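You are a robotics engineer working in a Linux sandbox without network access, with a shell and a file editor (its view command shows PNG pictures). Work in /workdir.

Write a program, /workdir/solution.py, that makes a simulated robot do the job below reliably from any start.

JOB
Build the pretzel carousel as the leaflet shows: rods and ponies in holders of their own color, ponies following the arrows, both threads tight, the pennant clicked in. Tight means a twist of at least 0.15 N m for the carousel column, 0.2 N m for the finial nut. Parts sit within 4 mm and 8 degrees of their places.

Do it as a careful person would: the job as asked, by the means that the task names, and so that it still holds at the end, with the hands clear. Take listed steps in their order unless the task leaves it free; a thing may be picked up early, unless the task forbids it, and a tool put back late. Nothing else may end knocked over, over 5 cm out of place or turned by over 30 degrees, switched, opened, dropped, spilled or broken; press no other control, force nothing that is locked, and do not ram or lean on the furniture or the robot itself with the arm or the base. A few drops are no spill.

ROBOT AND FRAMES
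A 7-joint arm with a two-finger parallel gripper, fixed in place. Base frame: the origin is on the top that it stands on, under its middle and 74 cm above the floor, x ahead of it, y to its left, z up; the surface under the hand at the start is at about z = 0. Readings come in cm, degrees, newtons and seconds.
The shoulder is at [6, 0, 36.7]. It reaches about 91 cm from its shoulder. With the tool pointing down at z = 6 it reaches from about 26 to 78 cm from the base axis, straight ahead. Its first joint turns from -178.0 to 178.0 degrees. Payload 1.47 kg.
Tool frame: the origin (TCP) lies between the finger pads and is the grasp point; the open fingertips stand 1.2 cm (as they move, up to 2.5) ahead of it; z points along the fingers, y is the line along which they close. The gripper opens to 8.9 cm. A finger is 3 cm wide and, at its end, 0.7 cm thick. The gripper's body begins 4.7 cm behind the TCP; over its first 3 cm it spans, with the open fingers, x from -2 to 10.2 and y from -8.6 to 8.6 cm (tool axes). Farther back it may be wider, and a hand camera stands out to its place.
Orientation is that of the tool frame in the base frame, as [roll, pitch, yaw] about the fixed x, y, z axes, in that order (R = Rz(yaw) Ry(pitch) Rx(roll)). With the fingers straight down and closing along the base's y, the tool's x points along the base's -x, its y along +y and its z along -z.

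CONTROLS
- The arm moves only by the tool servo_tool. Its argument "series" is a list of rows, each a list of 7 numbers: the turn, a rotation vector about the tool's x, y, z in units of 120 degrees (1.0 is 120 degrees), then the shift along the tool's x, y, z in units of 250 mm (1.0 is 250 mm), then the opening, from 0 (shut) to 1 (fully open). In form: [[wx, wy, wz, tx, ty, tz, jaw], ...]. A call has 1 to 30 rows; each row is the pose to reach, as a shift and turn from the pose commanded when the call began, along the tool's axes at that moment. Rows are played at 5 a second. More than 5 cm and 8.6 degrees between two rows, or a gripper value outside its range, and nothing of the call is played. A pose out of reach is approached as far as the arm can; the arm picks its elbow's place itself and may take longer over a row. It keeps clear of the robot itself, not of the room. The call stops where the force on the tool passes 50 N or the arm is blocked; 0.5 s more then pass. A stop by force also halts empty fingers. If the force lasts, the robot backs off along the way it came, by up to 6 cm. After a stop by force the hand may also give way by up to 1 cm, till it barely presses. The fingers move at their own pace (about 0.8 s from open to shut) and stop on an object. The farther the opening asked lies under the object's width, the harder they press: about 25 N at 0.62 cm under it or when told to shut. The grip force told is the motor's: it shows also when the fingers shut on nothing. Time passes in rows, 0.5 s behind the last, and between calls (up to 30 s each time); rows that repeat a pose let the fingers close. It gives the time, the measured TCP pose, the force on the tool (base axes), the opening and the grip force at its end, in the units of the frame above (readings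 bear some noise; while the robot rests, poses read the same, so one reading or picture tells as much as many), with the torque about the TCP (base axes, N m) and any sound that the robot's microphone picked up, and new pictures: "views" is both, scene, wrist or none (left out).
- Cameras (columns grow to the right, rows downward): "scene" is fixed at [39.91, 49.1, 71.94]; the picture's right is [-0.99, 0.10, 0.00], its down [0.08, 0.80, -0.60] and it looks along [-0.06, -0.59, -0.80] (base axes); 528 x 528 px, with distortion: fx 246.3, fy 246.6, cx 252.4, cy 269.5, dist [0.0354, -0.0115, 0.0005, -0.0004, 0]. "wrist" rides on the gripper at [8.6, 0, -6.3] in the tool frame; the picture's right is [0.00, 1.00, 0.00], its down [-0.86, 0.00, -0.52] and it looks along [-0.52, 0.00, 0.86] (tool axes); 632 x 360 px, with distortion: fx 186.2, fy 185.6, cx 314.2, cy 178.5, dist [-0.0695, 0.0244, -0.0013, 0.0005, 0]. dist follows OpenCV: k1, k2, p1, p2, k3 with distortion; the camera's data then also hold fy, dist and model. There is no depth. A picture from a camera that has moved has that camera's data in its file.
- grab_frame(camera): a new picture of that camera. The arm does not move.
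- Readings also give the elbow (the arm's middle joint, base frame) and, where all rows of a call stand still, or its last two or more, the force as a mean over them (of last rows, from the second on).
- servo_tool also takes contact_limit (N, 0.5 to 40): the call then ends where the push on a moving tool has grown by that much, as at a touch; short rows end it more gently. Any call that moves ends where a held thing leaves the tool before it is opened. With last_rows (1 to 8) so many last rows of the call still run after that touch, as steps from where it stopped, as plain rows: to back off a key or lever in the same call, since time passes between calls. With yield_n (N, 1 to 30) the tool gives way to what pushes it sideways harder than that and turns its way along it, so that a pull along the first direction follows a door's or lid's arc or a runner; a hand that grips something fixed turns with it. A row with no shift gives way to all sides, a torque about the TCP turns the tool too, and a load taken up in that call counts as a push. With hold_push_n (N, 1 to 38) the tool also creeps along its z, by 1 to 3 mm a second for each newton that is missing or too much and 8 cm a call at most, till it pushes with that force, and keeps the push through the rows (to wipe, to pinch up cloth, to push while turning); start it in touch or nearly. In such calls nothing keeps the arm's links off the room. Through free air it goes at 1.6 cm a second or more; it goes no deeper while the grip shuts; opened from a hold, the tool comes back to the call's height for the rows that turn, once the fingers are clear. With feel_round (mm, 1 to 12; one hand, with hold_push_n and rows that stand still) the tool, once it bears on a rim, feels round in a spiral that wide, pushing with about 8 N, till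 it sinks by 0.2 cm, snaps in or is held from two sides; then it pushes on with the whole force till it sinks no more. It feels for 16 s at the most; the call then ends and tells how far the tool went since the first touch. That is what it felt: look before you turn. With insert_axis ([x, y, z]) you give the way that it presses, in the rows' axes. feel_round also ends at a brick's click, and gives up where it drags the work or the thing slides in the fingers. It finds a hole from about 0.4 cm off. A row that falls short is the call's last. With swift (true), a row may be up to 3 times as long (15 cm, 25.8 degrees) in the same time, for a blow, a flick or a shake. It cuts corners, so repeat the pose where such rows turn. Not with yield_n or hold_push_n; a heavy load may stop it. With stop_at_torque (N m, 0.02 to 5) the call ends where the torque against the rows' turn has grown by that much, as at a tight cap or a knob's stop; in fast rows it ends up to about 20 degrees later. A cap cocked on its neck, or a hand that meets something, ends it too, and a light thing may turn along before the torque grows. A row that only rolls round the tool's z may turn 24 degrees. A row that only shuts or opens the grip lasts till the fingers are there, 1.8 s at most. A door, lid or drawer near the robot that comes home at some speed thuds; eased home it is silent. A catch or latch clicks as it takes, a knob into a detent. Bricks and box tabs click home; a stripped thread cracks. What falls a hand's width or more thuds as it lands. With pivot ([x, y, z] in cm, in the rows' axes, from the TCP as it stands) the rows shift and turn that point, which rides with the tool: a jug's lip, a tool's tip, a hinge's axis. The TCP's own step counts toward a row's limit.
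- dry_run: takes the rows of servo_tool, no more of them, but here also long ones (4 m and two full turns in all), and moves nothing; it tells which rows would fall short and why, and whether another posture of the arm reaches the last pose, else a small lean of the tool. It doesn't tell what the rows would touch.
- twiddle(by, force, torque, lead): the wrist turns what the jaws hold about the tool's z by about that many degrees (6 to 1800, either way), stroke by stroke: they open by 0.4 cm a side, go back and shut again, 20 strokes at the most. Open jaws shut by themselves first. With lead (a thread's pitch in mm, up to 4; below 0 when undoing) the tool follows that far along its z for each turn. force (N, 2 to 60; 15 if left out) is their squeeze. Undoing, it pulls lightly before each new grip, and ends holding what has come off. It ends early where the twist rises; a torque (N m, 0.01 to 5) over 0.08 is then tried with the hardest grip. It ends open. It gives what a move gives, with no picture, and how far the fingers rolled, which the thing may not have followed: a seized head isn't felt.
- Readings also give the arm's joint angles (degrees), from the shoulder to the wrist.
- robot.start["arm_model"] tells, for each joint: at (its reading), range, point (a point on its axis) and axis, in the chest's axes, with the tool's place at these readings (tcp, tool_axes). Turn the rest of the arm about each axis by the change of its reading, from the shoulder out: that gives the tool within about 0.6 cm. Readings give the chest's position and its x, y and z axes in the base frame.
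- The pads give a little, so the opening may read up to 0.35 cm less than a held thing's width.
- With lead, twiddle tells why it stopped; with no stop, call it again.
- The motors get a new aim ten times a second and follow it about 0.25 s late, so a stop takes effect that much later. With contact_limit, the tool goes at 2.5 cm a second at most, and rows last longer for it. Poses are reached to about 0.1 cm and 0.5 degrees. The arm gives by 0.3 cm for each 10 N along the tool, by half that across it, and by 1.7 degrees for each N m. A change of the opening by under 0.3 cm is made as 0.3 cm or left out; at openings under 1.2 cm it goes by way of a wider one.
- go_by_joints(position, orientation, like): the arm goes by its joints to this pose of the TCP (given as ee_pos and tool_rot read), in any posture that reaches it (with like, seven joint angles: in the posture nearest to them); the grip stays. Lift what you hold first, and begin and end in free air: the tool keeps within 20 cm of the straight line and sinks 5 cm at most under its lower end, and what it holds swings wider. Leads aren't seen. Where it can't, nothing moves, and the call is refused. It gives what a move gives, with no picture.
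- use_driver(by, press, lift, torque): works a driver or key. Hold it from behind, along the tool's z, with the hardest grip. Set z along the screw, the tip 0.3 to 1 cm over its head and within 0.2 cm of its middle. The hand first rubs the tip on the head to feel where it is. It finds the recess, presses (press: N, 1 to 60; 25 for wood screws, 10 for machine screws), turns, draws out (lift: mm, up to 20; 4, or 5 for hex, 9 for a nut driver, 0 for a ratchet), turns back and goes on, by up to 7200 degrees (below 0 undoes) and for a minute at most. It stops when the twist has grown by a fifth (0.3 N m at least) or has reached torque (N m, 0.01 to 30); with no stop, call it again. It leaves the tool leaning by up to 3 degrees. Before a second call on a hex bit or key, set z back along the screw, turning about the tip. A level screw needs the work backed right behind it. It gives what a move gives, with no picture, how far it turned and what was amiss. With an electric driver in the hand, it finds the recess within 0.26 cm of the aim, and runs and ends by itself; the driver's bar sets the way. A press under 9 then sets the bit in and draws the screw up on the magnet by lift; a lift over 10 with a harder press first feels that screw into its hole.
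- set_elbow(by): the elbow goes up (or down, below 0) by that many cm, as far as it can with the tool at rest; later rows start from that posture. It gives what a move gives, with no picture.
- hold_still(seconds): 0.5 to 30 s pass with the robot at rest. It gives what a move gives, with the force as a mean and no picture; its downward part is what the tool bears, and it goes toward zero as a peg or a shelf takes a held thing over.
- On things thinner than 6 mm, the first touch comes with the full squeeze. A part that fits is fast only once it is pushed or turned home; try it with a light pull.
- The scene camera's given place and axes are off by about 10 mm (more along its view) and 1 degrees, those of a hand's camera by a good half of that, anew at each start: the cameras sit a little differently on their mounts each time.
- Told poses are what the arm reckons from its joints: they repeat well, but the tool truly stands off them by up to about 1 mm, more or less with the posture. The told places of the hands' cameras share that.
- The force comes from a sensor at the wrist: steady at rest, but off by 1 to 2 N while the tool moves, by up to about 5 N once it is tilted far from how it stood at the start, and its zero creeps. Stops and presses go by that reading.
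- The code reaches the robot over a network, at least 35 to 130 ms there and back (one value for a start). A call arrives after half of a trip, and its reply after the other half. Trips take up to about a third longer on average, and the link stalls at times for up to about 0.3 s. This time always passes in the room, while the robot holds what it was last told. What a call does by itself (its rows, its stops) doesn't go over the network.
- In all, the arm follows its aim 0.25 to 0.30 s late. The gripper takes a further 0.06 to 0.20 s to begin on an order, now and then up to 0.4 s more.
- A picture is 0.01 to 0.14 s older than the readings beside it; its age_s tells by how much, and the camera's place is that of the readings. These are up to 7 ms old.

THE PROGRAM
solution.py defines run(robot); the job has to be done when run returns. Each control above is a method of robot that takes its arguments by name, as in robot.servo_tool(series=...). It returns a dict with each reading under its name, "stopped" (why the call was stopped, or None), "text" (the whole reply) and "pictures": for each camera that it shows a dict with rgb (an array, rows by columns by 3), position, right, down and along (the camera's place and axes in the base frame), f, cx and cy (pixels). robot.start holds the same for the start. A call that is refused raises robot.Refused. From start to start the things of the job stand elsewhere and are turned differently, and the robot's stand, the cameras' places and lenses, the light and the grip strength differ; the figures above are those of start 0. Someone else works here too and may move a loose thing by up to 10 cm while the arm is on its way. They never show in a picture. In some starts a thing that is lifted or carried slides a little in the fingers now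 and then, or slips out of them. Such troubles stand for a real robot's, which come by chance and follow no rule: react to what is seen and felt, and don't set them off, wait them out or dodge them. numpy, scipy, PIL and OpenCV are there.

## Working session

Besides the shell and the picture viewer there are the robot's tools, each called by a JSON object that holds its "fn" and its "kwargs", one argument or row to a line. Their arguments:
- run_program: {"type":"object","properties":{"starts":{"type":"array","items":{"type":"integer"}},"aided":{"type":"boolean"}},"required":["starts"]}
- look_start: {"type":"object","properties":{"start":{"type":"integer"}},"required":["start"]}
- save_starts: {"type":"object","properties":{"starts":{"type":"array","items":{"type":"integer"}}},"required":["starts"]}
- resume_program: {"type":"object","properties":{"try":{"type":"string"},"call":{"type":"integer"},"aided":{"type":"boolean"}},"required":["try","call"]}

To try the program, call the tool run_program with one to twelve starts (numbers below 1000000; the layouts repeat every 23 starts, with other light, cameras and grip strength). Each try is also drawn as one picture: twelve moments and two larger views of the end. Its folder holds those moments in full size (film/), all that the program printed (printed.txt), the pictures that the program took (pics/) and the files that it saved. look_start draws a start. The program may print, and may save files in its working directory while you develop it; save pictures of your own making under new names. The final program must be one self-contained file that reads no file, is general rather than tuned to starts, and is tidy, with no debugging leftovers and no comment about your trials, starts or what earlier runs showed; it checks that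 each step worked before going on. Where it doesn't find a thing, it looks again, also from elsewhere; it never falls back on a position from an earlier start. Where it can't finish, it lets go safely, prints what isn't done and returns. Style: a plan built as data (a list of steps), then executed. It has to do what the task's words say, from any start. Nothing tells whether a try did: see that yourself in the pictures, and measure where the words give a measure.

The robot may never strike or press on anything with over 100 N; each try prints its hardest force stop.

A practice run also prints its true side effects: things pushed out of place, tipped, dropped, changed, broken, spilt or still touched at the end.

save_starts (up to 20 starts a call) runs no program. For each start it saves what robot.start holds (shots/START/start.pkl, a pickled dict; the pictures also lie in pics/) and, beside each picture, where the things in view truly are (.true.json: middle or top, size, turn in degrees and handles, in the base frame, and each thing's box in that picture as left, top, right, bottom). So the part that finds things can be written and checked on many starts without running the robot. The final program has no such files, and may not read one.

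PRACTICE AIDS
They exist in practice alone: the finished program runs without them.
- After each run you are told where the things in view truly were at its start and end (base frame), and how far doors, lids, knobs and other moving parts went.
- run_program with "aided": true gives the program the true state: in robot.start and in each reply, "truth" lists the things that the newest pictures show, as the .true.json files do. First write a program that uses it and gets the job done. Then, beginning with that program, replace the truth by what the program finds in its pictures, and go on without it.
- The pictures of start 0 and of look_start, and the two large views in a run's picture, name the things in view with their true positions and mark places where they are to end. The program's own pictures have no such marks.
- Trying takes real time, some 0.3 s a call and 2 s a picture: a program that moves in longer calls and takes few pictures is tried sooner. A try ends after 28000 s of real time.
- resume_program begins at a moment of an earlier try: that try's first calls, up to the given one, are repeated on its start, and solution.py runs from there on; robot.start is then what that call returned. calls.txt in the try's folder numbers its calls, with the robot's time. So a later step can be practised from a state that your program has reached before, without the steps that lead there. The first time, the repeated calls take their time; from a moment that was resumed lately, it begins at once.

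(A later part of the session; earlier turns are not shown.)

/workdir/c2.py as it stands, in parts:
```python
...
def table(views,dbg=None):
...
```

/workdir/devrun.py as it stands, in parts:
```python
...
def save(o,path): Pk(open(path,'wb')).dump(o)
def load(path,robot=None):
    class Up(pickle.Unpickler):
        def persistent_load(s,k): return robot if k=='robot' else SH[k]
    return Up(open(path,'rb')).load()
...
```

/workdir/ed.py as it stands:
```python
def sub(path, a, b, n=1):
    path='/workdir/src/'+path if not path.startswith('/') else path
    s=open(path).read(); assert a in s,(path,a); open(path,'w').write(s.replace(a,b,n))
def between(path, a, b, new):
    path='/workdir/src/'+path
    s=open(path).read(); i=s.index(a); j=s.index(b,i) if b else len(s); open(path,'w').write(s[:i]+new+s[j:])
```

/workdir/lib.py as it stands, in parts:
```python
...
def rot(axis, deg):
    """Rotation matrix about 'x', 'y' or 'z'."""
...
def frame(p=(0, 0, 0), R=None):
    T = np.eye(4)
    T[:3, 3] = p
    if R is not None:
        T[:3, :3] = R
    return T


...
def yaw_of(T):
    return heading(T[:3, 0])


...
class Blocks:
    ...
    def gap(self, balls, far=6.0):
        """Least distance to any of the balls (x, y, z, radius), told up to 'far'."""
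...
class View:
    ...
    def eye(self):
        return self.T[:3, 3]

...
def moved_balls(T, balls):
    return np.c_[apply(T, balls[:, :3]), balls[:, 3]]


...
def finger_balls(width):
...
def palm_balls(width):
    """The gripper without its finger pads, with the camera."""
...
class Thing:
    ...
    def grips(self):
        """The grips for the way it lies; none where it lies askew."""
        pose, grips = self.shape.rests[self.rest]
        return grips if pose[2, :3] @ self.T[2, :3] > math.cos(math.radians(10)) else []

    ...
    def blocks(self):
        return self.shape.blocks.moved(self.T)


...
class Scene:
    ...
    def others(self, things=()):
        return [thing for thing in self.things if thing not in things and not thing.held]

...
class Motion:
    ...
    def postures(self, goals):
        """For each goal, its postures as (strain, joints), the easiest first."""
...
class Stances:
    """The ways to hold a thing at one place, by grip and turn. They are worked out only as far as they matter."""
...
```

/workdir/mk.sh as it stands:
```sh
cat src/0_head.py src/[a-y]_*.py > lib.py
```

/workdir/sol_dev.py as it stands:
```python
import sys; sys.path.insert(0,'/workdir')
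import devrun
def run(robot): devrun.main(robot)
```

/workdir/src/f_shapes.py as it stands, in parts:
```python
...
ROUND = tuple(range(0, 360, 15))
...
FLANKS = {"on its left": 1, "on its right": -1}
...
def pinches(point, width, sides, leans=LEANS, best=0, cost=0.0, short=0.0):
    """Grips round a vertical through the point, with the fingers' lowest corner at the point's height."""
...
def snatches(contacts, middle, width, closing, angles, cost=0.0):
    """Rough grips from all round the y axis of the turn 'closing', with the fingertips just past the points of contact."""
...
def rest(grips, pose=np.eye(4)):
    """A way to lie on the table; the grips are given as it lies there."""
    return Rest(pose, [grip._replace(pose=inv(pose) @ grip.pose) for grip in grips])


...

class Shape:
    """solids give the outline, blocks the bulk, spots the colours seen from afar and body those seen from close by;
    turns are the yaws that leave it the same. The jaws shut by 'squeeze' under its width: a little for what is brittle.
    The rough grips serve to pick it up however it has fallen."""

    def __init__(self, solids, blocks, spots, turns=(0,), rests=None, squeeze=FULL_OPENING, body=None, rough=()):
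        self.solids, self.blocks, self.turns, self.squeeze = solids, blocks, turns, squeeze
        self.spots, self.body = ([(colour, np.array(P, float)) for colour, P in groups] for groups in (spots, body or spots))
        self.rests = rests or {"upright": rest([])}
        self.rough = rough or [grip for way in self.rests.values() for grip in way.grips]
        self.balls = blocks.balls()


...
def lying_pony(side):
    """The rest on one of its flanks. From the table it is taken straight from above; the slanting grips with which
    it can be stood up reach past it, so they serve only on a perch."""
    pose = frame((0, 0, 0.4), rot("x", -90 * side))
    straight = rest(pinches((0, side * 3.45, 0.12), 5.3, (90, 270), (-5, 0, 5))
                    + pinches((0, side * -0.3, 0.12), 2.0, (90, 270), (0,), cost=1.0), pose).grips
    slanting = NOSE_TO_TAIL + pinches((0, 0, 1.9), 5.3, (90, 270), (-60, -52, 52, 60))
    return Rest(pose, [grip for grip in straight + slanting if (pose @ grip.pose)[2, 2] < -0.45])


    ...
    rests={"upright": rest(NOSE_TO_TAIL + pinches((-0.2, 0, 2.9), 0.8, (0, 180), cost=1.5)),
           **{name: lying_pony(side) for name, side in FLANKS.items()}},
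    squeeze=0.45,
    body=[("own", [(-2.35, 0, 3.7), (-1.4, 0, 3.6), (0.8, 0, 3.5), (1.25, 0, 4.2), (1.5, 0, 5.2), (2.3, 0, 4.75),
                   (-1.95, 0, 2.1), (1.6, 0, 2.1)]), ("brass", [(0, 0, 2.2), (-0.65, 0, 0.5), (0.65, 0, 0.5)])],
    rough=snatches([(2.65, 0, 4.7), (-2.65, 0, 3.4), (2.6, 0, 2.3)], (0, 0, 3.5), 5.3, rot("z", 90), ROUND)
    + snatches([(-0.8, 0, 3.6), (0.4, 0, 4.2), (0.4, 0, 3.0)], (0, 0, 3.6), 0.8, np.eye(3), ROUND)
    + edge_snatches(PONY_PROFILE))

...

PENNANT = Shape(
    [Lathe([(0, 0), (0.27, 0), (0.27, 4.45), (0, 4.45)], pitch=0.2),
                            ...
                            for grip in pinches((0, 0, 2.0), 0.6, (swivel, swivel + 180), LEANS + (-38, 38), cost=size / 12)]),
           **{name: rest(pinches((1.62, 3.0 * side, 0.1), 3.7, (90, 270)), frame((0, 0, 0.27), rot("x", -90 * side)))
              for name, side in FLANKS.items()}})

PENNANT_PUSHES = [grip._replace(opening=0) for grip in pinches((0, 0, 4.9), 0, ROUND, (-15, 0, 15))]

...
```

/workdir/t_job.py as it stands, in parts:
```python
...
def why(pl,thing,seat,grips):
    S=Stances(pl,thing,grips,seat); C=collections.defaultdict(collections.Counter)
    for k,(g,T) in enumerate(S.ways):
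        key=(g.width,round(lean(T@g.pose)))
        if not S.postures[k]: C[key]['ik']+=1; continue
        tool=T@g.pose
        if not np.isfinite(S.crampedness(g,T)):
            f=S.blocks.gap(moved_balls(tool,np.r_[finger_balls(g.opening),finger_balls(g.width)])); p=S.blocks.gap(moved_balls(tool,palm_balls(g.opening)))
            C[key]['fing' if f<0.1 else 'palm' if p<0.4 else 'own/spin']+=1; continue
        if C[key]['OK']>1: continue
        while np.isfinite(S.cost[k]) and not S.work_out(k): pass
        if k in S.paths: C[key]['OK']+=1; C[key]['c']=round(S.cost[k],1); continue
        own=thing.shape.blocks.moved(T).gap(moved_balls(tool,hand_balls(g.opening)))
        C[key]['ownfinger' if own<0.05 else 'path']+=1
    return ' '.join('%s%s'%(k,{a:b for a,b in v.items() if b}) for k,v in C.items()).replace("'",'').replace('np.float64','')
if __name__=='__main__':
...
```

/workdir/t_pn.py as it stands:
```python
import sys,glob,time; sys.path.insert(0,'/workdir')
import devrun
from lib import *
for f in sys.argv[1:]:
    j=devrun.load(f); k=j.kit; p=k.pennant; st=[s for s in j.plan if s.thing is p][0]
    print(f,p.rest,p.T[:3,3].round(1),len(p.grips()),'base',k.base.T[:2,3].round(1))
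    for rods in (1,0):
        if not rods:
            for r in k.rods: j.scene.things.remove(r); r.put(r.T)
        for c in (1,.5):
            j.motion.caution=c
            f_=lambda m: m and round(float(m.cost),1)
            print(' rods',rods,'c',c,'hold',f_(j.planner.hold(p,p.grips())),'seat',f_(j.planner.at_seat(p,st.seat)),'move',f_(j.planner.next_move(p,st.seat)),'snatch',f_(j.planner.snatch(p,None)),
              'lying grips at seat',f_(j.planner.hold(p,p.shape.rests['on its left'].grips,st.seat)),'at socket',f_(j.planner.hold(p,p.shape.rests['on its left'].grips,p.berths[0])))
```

```bash
cd /workdir && python3 - <<'E'
from ed import sub
sub('f_shapes.py','''              for name, side in FLANKS.items()}})

PENNANT_PUSHES''','''              for name, side in FLANKS.items()}},
    rough=[grip for side in FLANKS.values()
           for grip in rest(pinches((0, 2.22 * side, 0.1), 4.45, (0, 180)) + pinches((0, 0.4 * side, 0.1), 0.55, (90, 270), (0,)),
                            on_its_flank(0.27, side)).grips]
    + snatches([(0, 0, 1.5), (0, 0, 3)], (0, 0, 2.2), 0.55, np.eye(3), ROUND))

PENNANT_PUSHES''')
sub('f_shapes.py','''frame((0, 0, 0.27), rot("x", -90 * side)))''','''on_its_flank(0.27, side))''')
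sub('f_shapes.py','''    pose = frame((0, 0, 0.4), rot("x", -90 * side))''','''    pose = on_its_flank(0.4, side)''')
sub('f_shapes.py','''class Shape:''','''def on_its_flank(height, side):
    return frame((0, 0, height), rot("x", -90 * side))


class Shape:''')
E
sh mk.sh; python3 t_pn.py runs/050_start1022/job0268.pkl runs/050_start1016/job0309.pkl; ls runs/050_start1016 | head -20; cat e0.txt
```

```text
runs/050_start1022/job0268.pkl on its right [42.5 13.5  0.3] 14 base [40.7 25.7]
 rods 1 c 1 hold None seat 0.0 move None snatch None lying grips at seat 0.7 at socket 1.5
 rods 1 c 0.5 hold None seat 0.0 move None snatch None lying grips at seat 0.7 at socket 1.5
 rods 0 c 1 hold None seat 0.0 move None snatch None lying grips at seat 0.7 at socket 1.5
 rods 0 c 0.5 hold None seat 0.0 move None snatch None lying grips at seat 0.7 at socket 1.5
runs/050_start1016/job0309.pkl on its right [ 20.1 -17.9   1.3] 14 base [ 35.2 -26.1]
 rods 1 c 1 hold None seat 0.0 move None snatch None lying grips at seat 0.8 at socket 2.2
 rods 1 c 0.5 hold None seat 0.0 move None snatch None lying grips at seat 0.8 at socket 2.2
 rods 0 c 1 hold None seat 0.0 move None snatch None lying grips at seat 0.8 at socket 2.2
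 rods 0 c 0.5 hold None seat 0.0 move None snatch None lying grips at seat 0.8 at socket 2.2
calls.txt
errs.pkl
film
film.png
job0028.pkl
job0091.pkl
job0104.pkl
job0127.pkl
job0155.pkl
job0185.pkl
job0204.pkl
job0222.pkl
job0242.pkl
job0262.pkl
job0268.pkl
job0274.pkl
job0289.pkl
job0297.pkl
job0303.pkl
job0309.pkl
0 half [62. 40.] base 36 -> 13 [  0. -32.] | column 19 stop 23 cost 9.0 way min 20 zmax 28 toil 0.0 86s
```

```bash
cd /workdir && python3 - <<'E'
import glob
from PIL import Image
ims=[]
for s in (1022,1016):
    f=sorted(glob.glob('runs/050_start%d/pics/*wrist.png'%s))
    ims+=[Image.open(x) for x in f[-2:]]
W=Image.new('RGB',(1264,720))
for i,m in enumerate(ims): W.paste(m,(632*(i%2),360*(i//2)))
W.save('v/a.png')
E
cat > t_pn2.py <<'E'
import sys,glob,time; sys.path.insert(0,'/workdir')
import devrun
from lib import *
for f in sys.argv[1:]:
    j=devrun.load(f); k=j.kit; p=k.pennant; j.motion.caution=.5
    g=[g for g in p.grips()+p.shape.rough if (p.T@g.pose)[2,2]<-.3]
    S=Stances(j.planner,p,g)
    print(f,len(g),yaw_of(p.T),[(str(t),t.T[:3,3].round(1)) for t in j.scene.others([p]) if t.blocks().gap(moved_balls(p.T,p.shape.balls))<6])
    out=[]
    for i,(grip,T) in enumerate(S.ways):
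        tool=T@grip.pose
        fg=S.blocks.gap(moved_balls(tool,np.r_[finger_balls(grip.opening),finger_balls(grip.width)])); pg=S.blocks.gap(moved_balls(tool,palm_balls(grip.opening)))
        out.append((round(min(fg+grip.brush-.1,pg-.2),2),grip.width,round(fg,2),round(pg,2),len(S.postures[i]),tool[:3,2].round(1).tolist()))
    for o in sorted(out)[::-1][:6]: print(o)
E
python3 t_pn2.py runs/050_start1022/job0268.pkl runs/050_start1016/job0309.pkl | sed 's/np.float64//g'
```

```text
runs/050_start1022/job0268.pkl 30 -106.67095597695511 [('base', array([40.7, 25.7,  0. ]))]
(-0.1, 3.7, 0.0, 0.88, 9, [-0.7, 0.2, -0.7])
(-0.17, 4.45, -0.07, 1.64, 6, [0.1, 0.5, -0.9])
(-0.21, 3.7, -0.11, 0.46, 9, [-0.5, 0.1, -0.9])
(-0.21, 3.7, -0.11, 0.46, 9, [-0.5, 0.1, -0.9])
(-0.31, 4.45, 0.22, -0.11, 4, [0.2, 0.7, -0.7])
(-0.42, 3.7, -0.32, 0.44, 3, [0.7, -0.2, -0.7])
runs/050_start1016/job0309.pkl 30 -124.17977842641844 [('rod rack', array([ 19.4, -29.2,  -0. ])), ('pink rod', array([ 18.8, -21.6,   1.2])), ('pony tray', array([  4.7, -26.2,   0. ])), ('blue pony', array([  9.2, -20.3,   1. ]))]
(-0.09, 4.45, 0.01, 0.2, 7, [-0.4, -0.5, -0.8])
(-0.09, 4.45, 0.01, 0.2, 3, [-0.4, -0.5, -0.8])
(-0.12, 3.7, -0.02, 0.89, 4, [0.2, -0.0, -1.0])
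(-0.93, 4.45, -0.0, -0.73, 6, [-0.3, -0.3, -0.9])
(-0.93, 4.45, -0.0, -0.73, 6, [-0.3, -0.3, -0.9])
(-1.09, 3.7, 0.07, -0.89, 1, [0.4, -0.2, -0.9])
```

View /workdir/v/a.png

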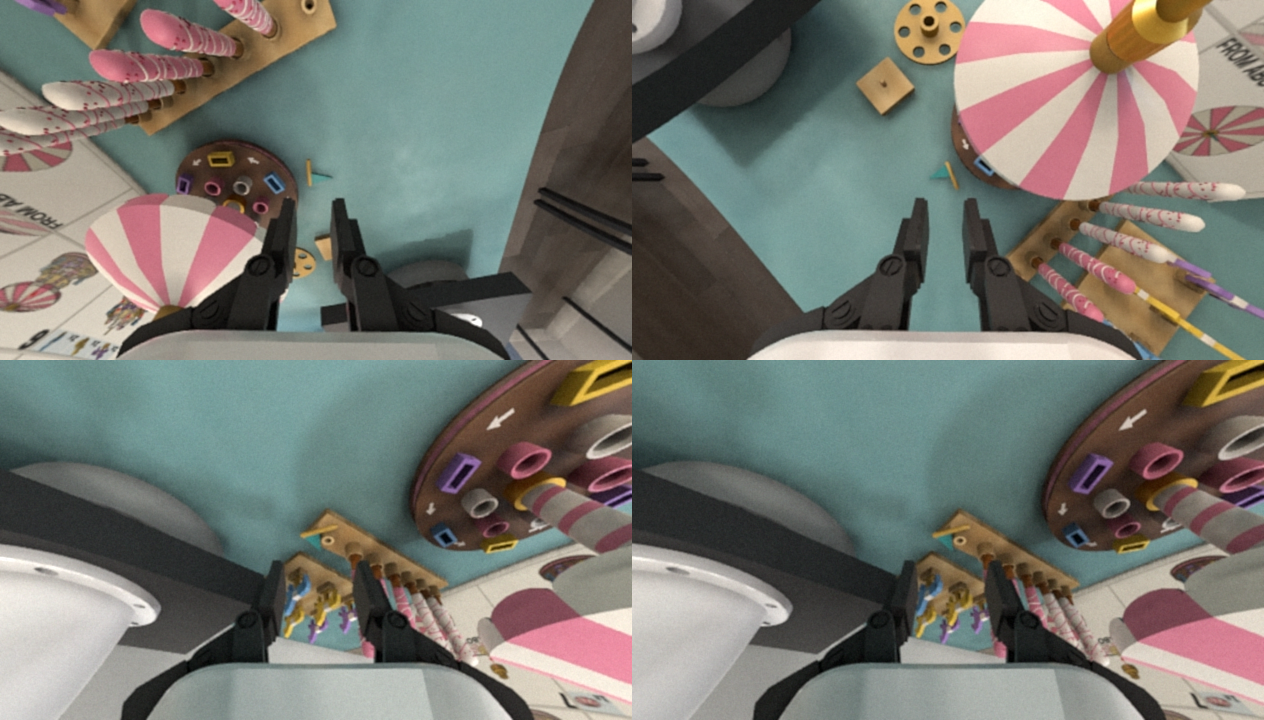

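```bash
cd /workdir && python3 - <<'E'
from ed import sub, between
between('f_shapes.py','''           **{name: rest(pinches((1.62''','PENNANT_PUSHES','''           **{name: lying_pennant(side, (1.62, 3.0), 3.7, (90, 270)) for name, side in FLANKS.items()}},
    rough=[grip for side in FLANKS.values() for pinch in (((1.62, 3.0), 3.7, (90, 270)), ((0, 2.22), 4.45, (0, 180)))
           for grip in lying_pennant(side, *pinch).grips])

''')
sub('f_shapes.py','''PENNANT = Shape(''','''
def lying_pennant(side, point, width, sides):
    """The rest on one of its flanks; it is so flat that the fingers may have to brush the table."""
    grips = pinches((point[0], point[1] * side, 0.1), width, sides)
    return rest([grip._replace(brush=0.3) for grip in grips], on_its_flank(0.27, side))


PENNANT = Shape(''')
E
sh mk.sh; python3 t_pn.py runs/050_start1022/job0268.pkl runs/050_start1016/job0309.pkl; cat e0.txt; (python3 t_edge.py 1 > e1.txt 2>&1 &)
```

```text
runs/050_start1022/job0268.pkl on its right [42.5 13.5  0.3] 14 base [40.7 25.7]
 rods 1 c 1 hold None seat 0.0 move None snatch 9.6 lying grips at seat 0.7 at socket 1.5
 rods 1 c 0.5 hold None seat 0.0 move None snatch 9.6 lying grips at seat 0.7 at socket 1.5
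 rods 0 c 1 hold 9.3 seat 0.0 move 17.0 snatch 9.3 lying grips at seat 0.7 at socket 1.5
 rods 0 c 0.5 hold 9.3 seat 0.0 move 17.0 snatch 9.3 lying grips at seat 0.7 at socket 1.5
runs/050_start1016/job0309.pkl on its right [ 20.1 -17.9   1.3] 14 base [ 35.2 -26.1]
 rods 1 c 1 hold 107.6 seat 0.0 move 108.6 snatch 107.6 lying grips at seat 0.8 at socket 2.2
 rods 1 c 0.5 hold 107.6 seat 0.0 move 108.6 snatch 107.6 lying grips at seat 0.8 at socket 2.2
 rods 0 c 1 hold 8.6 seat 0.0 move 10.3 snatch 8.6 lying grips at seat 0.8 at socket 2.2
 rods 0 c 0.5 hold 8.6 seat 0.0 move 10.3 snatch 8.6 lying grips at seat 0.8 at socket 2.2
0 half [62. 40.] base 36 -> 13 [  0. -32.] | column 19 stop 23 cost 9.0 way min 20 zmax 28 toil 0.0 86s
2 half [59. 40.] base 37 -> 26 [56. 13.] | column 25 stop 29 cost 7.1 way min 25 zmax 38 toil 0.0 44s
4 half [60. 40.] base 40  | column 19 stop 23 cost 8.4 way min 21 zmax 21 toil 0.0 1s
```

```bash
cd /workdir && for s in 1026 1029 1025; do echo == $s; grep -n "^##" runs/047_start$s/log.txt | grep -v "done:" | cut -c1-160; done
```

```text
== 1026
44:## prepared [84s]
662:## seat the yellow pony: the yellow pony is not where it was [947s]
1143:## seat the blue pony: the blue pony is not where it was [1189s]
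1542:## seat the blue pony: the blue pony doesn't go in [1495s]
1652:## seat the blue pony: the blue pony doesn't go in [1630s]
1697:## seat the blue pony: the blue pony is not where it was [1713s]
1989:## end real 2283s cpu 277s mem 326
== 1029
46:## prepared [86s]
56:## make room round the base: the base is not where it was [218s]
1345:## seat the blue pony: the blue pony is not where it was [1337s]
1666:## seat the blue pony: things don't stand as planned [1563s]
2174:## end real 2234s cpu 336s mem 348
== 1025
42:## prepared [86s]
1643:## seat the purple pony: things don't stand as planned [1075s]
1963:## end real 1708s cpu 105s mem 327
```

```bash
cd /workdir && sed -n 1440,1700p runs/047_start1026/log.txt | grep -v "fit base\|pic p" | sed -E "s/ T \[[^]]*\]//; s/ q \[[^]]*\]//; s/ t [0-9.]+//; s/dq3 -?[0-9]+//; s/\{'contact_limit': ([0-9.]+)\}/c\1/; s/, /,/g; s/ +/ /g" | awk '/fit blue pony HELD/{c++; if(c>2) next} !/fit blue pony HELD/{c=0} {print}' | cut -c1-150 | head -75
```

```text
 fit blue pony HELD n48 m0.38 [ 0.03 0.04 -0. ] [-1.6 0.2 0. ] | err [ 0.08 -0.05] z0 9.8/6.4 tilt 89 dyaw 1.2
 fit blue pony HELD n74 m0.12 [-0.02 0.05 -0.03] [ 0.7 1.9 -0. ] | err [ 0.02 -0.09] z0 9.8/6.4 tilt 89 dyaw 11.2
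 fit rod rack n46 m0.96 [ 0. 0. -0.16] [ 0. 0. -0.3] 
529 servo c7.0 n2 d2.50 [33.81,-8.25,6.42] [-178.3,4.9,132.2] F [0.5,0.2,-0.9] w 5.25
530 servo c3.0 n21 d2.00 [33.85,-8.25,5.46] [-178.3,4.9,132.2] F [0.5,0.4,-0.2] w 5.25
 ['stopped in row 12: TOUCH']
531 servo n1 d0.00 [33.85,-8.25,5.46] [-178.3,5.0,132.2] F [0.4,0.1,-0.5] w 6.53
532 servo n2 d0.98 [33.78,-8.27,6.43] [-178.4,4.9,132.2] F [0.4,0.3,-0.9] w 6.53
533 servo n10 d9.63 [33.65,-8.33,16.05] [-178.4,4.9,131.9] F [0.2,0.2,-0.9] w 6.53
534 servo n1 d0.00 [33.65,-8.33,16.05] [-178.4,4.9,131.9] F [0.5,0.1,-0.8] w 6.53
535 go_by dq 1 [44.86,-37.78,39.49] [123.6,28.8,47.4] F [0.7,0.3,-0.7] w 6.53
536 go_by dq 0 [34.47,-8.99,18.63] [179.8,37.8,-42.3] F [0.7,0.1,-0.4] w 6.53
 fit blue pony n73 m0.85 [-0.03 0.26 -0.03] [ 0. -0. 0.9] | err [-0.1 0.27] z0 3.4/2.9 tilt 89 dyaw 0.7
538 servo c7.0 n5 d10.70 [34.45,-8.68,7.86] [179.7,37.9,-41.4] F [0.4,0.1,-0.5] w 6.53
 fit blue pony n72 m0.86 [-0.08 -0. -0.08] [ 0. -0. -0.1] | err [-0.19 0.26] z0 3.3/2.9 tilt 89 dyaw 0.6
540 servo c7.0 n2 d2.50 [34.34,-8.65,5.42] [179.7,37.9,-41.4] F [0.5,0.2,-0.3] w 6.53
541 servo c4.0 n4 d1.00 [34.39,-8.67,4.37] [179.7,37.9,-41.4] F [0.6,0.2,-0.2] w 6.53
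542 servo n1 d0.00 [34.38,-8.68,4.38] [180.0,38.3,-41.2] F [0.3,0.1,0.3] w 5.25
543 servo n2 d1.00 [34.41,-8.71,5.4] [-180.0,38.1,-41.2] F [0.3,-0.1,-0.4] w 5.25
544 servo n13 d13.20 [34.46,-8.96,18.62] [-179.9,38.1,-41.2] F [0.4,0.0,-0.3] w 5.25
545 go_by dq 8 [38.04,2.53,24.23] [-136.6,-1.2,42.0] F [0.2,0.1,-0.4] w 5.25
546 go_by dq 1 [39.25,14.49,19.89] [179.8,-51.9,125.7] F [0.8,0.2,-0.6] w 5.25
 fit blue pony HELD n68 m0.63 [-0. -0.06 0.22] [ 1.2 0.1 -0. ] | err [-0.17 0.07] z0 15.7/15.2 tilt 4 dyaw -0.5
548 servo c7.0 n5 d9.33 [39.05,14.76,10.51] [-178.2,-51.8,124.0] F [0.4,0.2,-0.6] w 5.25
 fit blue pony HELD n70 m0.79 [-0.02 -0.07 0.33] [-0.4 -0.1 0. ] | err [-0.16 -0.01] z0 6.4/5.9 tilt 3 dyaw -0.6
550 servo c7.0 n2 d1.51 [39.22,14.76,8.99] [-178.9,-51.7,125.1] F [0.3,0.2,-0.4] w 5.25
551 servo c3.0 n30 d2.90 [39.23,14.82,8.21] [-178.9,-51.7,125.1] F [0.8,0.3,-0.4] w 5.25
 ['stopped in row 10: TOUCH']
552 servo c4.0 n23 d2.19 [39.22,14.8,8.15] [-178.9,-51.7,125.1] F [0.5,0.2,-0.5] w 5.25
 ['stopped in row 3: TOUCH']
 fit blue pony HELD n74 m0.82 [-0. -0.03 0.21] [-2.5 0.2 -0. ] | err [-0.22 0. ] z0 3.9/3.5 tilt 6 dyaw -0.0
554 servo n2 d0.50 [39.2,14.79,8.67] [-178.9,-51.7,125.0] F [0.5,0.3,-0.6] w 5.25
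 fit blue pony HELD n74 m0.81 [0.01 0.02 0.13] [-1.1 0.2 -0. ] | err [-0.22 -0. ] z0 4.4/4.0 tilt 6 dyaw -0.1
556 servo c7.0 n2 d0.27 [39.0,14.58,8.62] [175.8,-51.2,127.3] F [0.5,-0.1,-0.7] w 5.25
557 servo c3.0 n28 d2.63 [39.01,14.6,8.02] [175.8,-51.2,127.3] F [0.3,0.1,0.0] w 5.19
 ['stopped in row 9: TOUCH']
558 servo c4.0 n21 d1.98 [39.0,14.59,7.98] [175.8,-51.2,127.3] F [0.6,0.1,-0.5] w 5.19
 ['stopped in row 4: TOUCH']
559 servo n2 d0.50 [39.01,14.58,8.5] [175.8,-51.2,127.3] F [0.5,0.1,-0.7] w 5.19
 fit blue pony HELD n71 m0.76 [ 0.02 -0.12 0.17] [ 0.4 -0.3 0. ] | err [-0.3 -0.03] z0 4.2/3.7 tilt 11 dyaw 0.0
561 servo c7.0 n2 d0.43 [39.34,14.82,8.48] [176.3,-51.8,128.1] F [0.4,0.0,-0.6] w 5.19
562 servo c3.0 n26 d2.47 [39.35,14.83,7.97] [176.3,-51.8,128.1] F [0.5,0.1,-0.5] w 5.16
 ['stopped in row 8: TOUCH']
563 servo c4.0 n21 d1.94 [39.35,14.83,7.94] [176.3,-51.8,128.1] F [0.4,0.3,-0.4] w 5.16
 ['stopped in row 3: TOUCH']
564 servo n2 d0.50 [39.3,14.81,8.41] [176.3,-51.8,128.1] F [0.6,0.3,-0.6] w 5.16
 fit blue pony HELD n70 m0.83 [-0.02 -0.07 0.35] [-0.9 -0. -0. ] | err [-0.41 -0.14] z0 4.3/3.7 tilt 11 dyaw 0.2
566 servo c7.0 n2 d0.15 [39.21,14.79,8.41] [174.8,-51.5,129.8] F [0.6,0.2,-0.5] w 5.16
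567 servo c3.0 n25 d2.40 [39.27,14.77,7.92] [174.7,-51.5,129.8] F [0.4,0.0,-0.2] w 5.16
 ['stopped in row 8: TOUCH']
568 servo c4.0 n20 d1.89 [39.27,14.77,7.91] [174.8,-51.5,129.8] F [0.6,0.3,-0.5] w 5.16
 ['stopped in row 3: TOUCH']
569 servo n2 d0.50 [39.21,14.79,8.4] [174.8,-51.5,129.8] F [0.6,0.1,-0.8] w 5.16
 fit blue pony HELD n71 m0.77 [0.02 0.01 0.11] [ 1. -0.1 -0. ] | err [-0.36 -0.06] z0 4.1/3.6 tilt 13 dyaw 0.7
571 servo c7.0 n2 d0.16 [39.18,14.92,8.44] [176.2,-51.3,128.6] F [0.8,0.1,-0.7] w 5.16
572 servo c3.0 n25 d2.40 [39.19,14.88,7.9] [176.2,-51.3,128.6] F [0.3,0.0,-0.1] w 5.16
 ['stopped in row 8: TOUCH']
573 servo c4.0 n20 d1.87 [39.2,14.88,7.89] [176.2,-51.3,128.6] F [0.5,0.3,-0.5] w 5.16
 ['stopped in row 3: TOUCH']
574 servo n2 d0.50 [39.14,14.9,8.36] [176.2,-51.3,128.6] F [0.5,0.0,-0.7] w 5.16
 fit blue pony HELD n67 m0.79 [ 0.01 -0. 0.22] [ 1.5 -0.1 -0. ] | err [-0.33 -0.07] z0 4.1/3.6 tilt 13 dyaw 0.6
576 servo c7.0 n2 d0.23 [39.36,14.74,8.46] [178.5,-51.8,126.3] F [0.5,0.2,-0.8] w 5.16
577 servo c3.0 n25 d2.40 [39.33,14.76,7.88] [178.6,-51.9,126.3] F [0.5,0.4,0.0] w 5.16
 ['stopped in row 8: TOUCH']
578 servo c4.0 n20 d1.86 [39.33,14.76,7.88] [178.6,-51.9,126.3] F [0.4,0.2,-0.2] w 5.16
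 ['stopped in row 3: TOUCH']
579 servo n2 d0.50 [39.29,14.76,8.37] [178.6,-51.9,126.3] F [0.6,0.2,-0.6] w 5.16
 fit blue pony HELD n71 m0.66 [-0.02 0.01 0.17] [-1.1 0.4 -0. ] | err [-0.42 -0.09] z0 4.1/3.7 tilt 11 dyaw 0.2
581 servo c7.0 n2 d0.31 [39.53,14.98,8.49] [177.4,-51.7,128.0] F [0.6,0.0,-0.7] w 5.16
582 servo c3.0 n25 d2.40 [39.53,15.03,7.95] [177.4,-51.7,127.9] F [0.6,0.2,-0.1] w 5.16
 ['stopped in row 7: TOUCH']
583 servo c4.0 n21 d1.92 [39.53,15.03,7.95] [177.4,-51.7,127.9] F [0.7,0.0,-0.5] w 5.16
 ['stopped in row 3: TOUCH']
584 servo n2 d0.50 [39.51,15.02,8.4] [177.4,-51.7,127.9] F [0.4,0.2,-0.7] w 5.16
 fit blue pony HELD n67 m0.81 [-0.01 0.03 0.14] [ 0.5 -0.1 -0. ] | err [-0.38 -0.11] z0 4.1/3.7 tilt 12 dyaw -0.1
```

```bash
cd /workdir && for i in $(seq 56); do pgrep -f t_edge.py >/dev/null || break; sleep 10; done; cat e0.txt e1.txt; awk 'length>130{print FILENAME": "FNR}' src/*.py; python3 -m pyflakes lib.py 2>&1 | head
```

```text
0 half [62. 40.] base 36 -> 13 [  0. -32.] | column 19 stop 23 cost 9.0 way min 20 zmax 28 toil 0.0 86s
2 half [59. 40.] base 37 -> 26 [56. 13.] | column 25 stop 29 cost 7.1 way min 25 zmax 38 toil 0.0 44s
4 half [60. 40.] base 40  | column 19 stop 23 cost 8.4 way min 21 zmax 21 toil 0.0 1s
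6 half [60. 40.] base 40 -> 19 [  5. -49.] | column 23 stop 36 cost 11.6 way min 23 zmax 19 toil 0.0 52s
8 half [60. 40.] base 37  | column 28 stop 24 cost 7.0 way min 23 zmax 21 toil 0.0 1s
10 half [60. 40.] base 35  | column 18 stop 24 cost 7.5 way min 22 zmax 21 toil 0.0 1s
12 half [59. 40.] base 35 -> 13 [ 28. -28.] | column 36 stop 38 cost 11.2 way min 33 zmax 18 toil 0.0 62s
14 half [62. 42.] base 30 -> 32 [37. 15.] | column 25 stop 32 cost 8.9 way min 30 zmax 22 toil 0.0 60s
16 half [62. 42.] base 42 -> 36 [33. 17.] | column 23 stop 32 cost 7.3 way min 23 zmax 21 toil 0.0 90s
18 half [61. 41.] base 39  | column 29 stop 28 cost 10.9 way min 23 zmax 19 toil 0.0 2s
20 half [60. 40.] base 35  | column 27 stop 24 cost 7.1 way min 25 zmax 22 toil 0.1 24s
22 half [61. 41.] base 36  | column 21 stop 24 cost 7.4 way min 22 zmax 21 toil 0.0 1s
1 half [61. 42.] base 42  | column 34 stop 22 cost 9.5 way min 20 zmax 26 toil 0.0 1s
3 half [58. 39.] base 35  | column 20 stop 24 cost 7.2 way min 23 zmax 21 toil 0.0 1s
5 half [60. 41.] base 36  | column 22 stop 24 cost 8.0 way min 25 zmax 22 toil 0.0 1s
7 half [60. 40.] base 33  | column 31 stop 24 cost 6.4 way min 23 zmax 21 toil 0.0 1s
9 half [59. 40.] base 37  | column 26 stop 23 cost 7.4 way min 22 zmax 21 toil 0.0 2s
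11 half [60. 40.] base 33  | column 23 stop 24 cost 7.8 way min 20 zmax 21 toil 0.0 2s
13 half [60. 40.] base 34  | column 32 stop 24 cost 7.8 way min 23 zmax 22 toil 0.0 2s
15 half [60. 40.] base 31 -> 19 [32. 25.] | column 30 stop 34 cost 7.5 way min 35 zmax 21 toil 0.0 54s
17 half [60. 41.] base 17 -> 31 [38. 13.] | column 16 stop 32 cost 8.7 way min 23 zmax 22 toil 0.0 61s
19 half [60. 40.] base 35  | column 19 stop 24 cost 8.1 way min 22 zmax 21 toil 1.0 2s
21 half [61. 41.] base 34  | column 24 stop 24 cost 7.7 way min 24 zmax 21 toil 0.0 1s
python3.13: No module named pyflakes
```

```bash
cd /workdir && cp -r src src_051 && cp sol_dev.py solution.py
```

```text
(no output)
```

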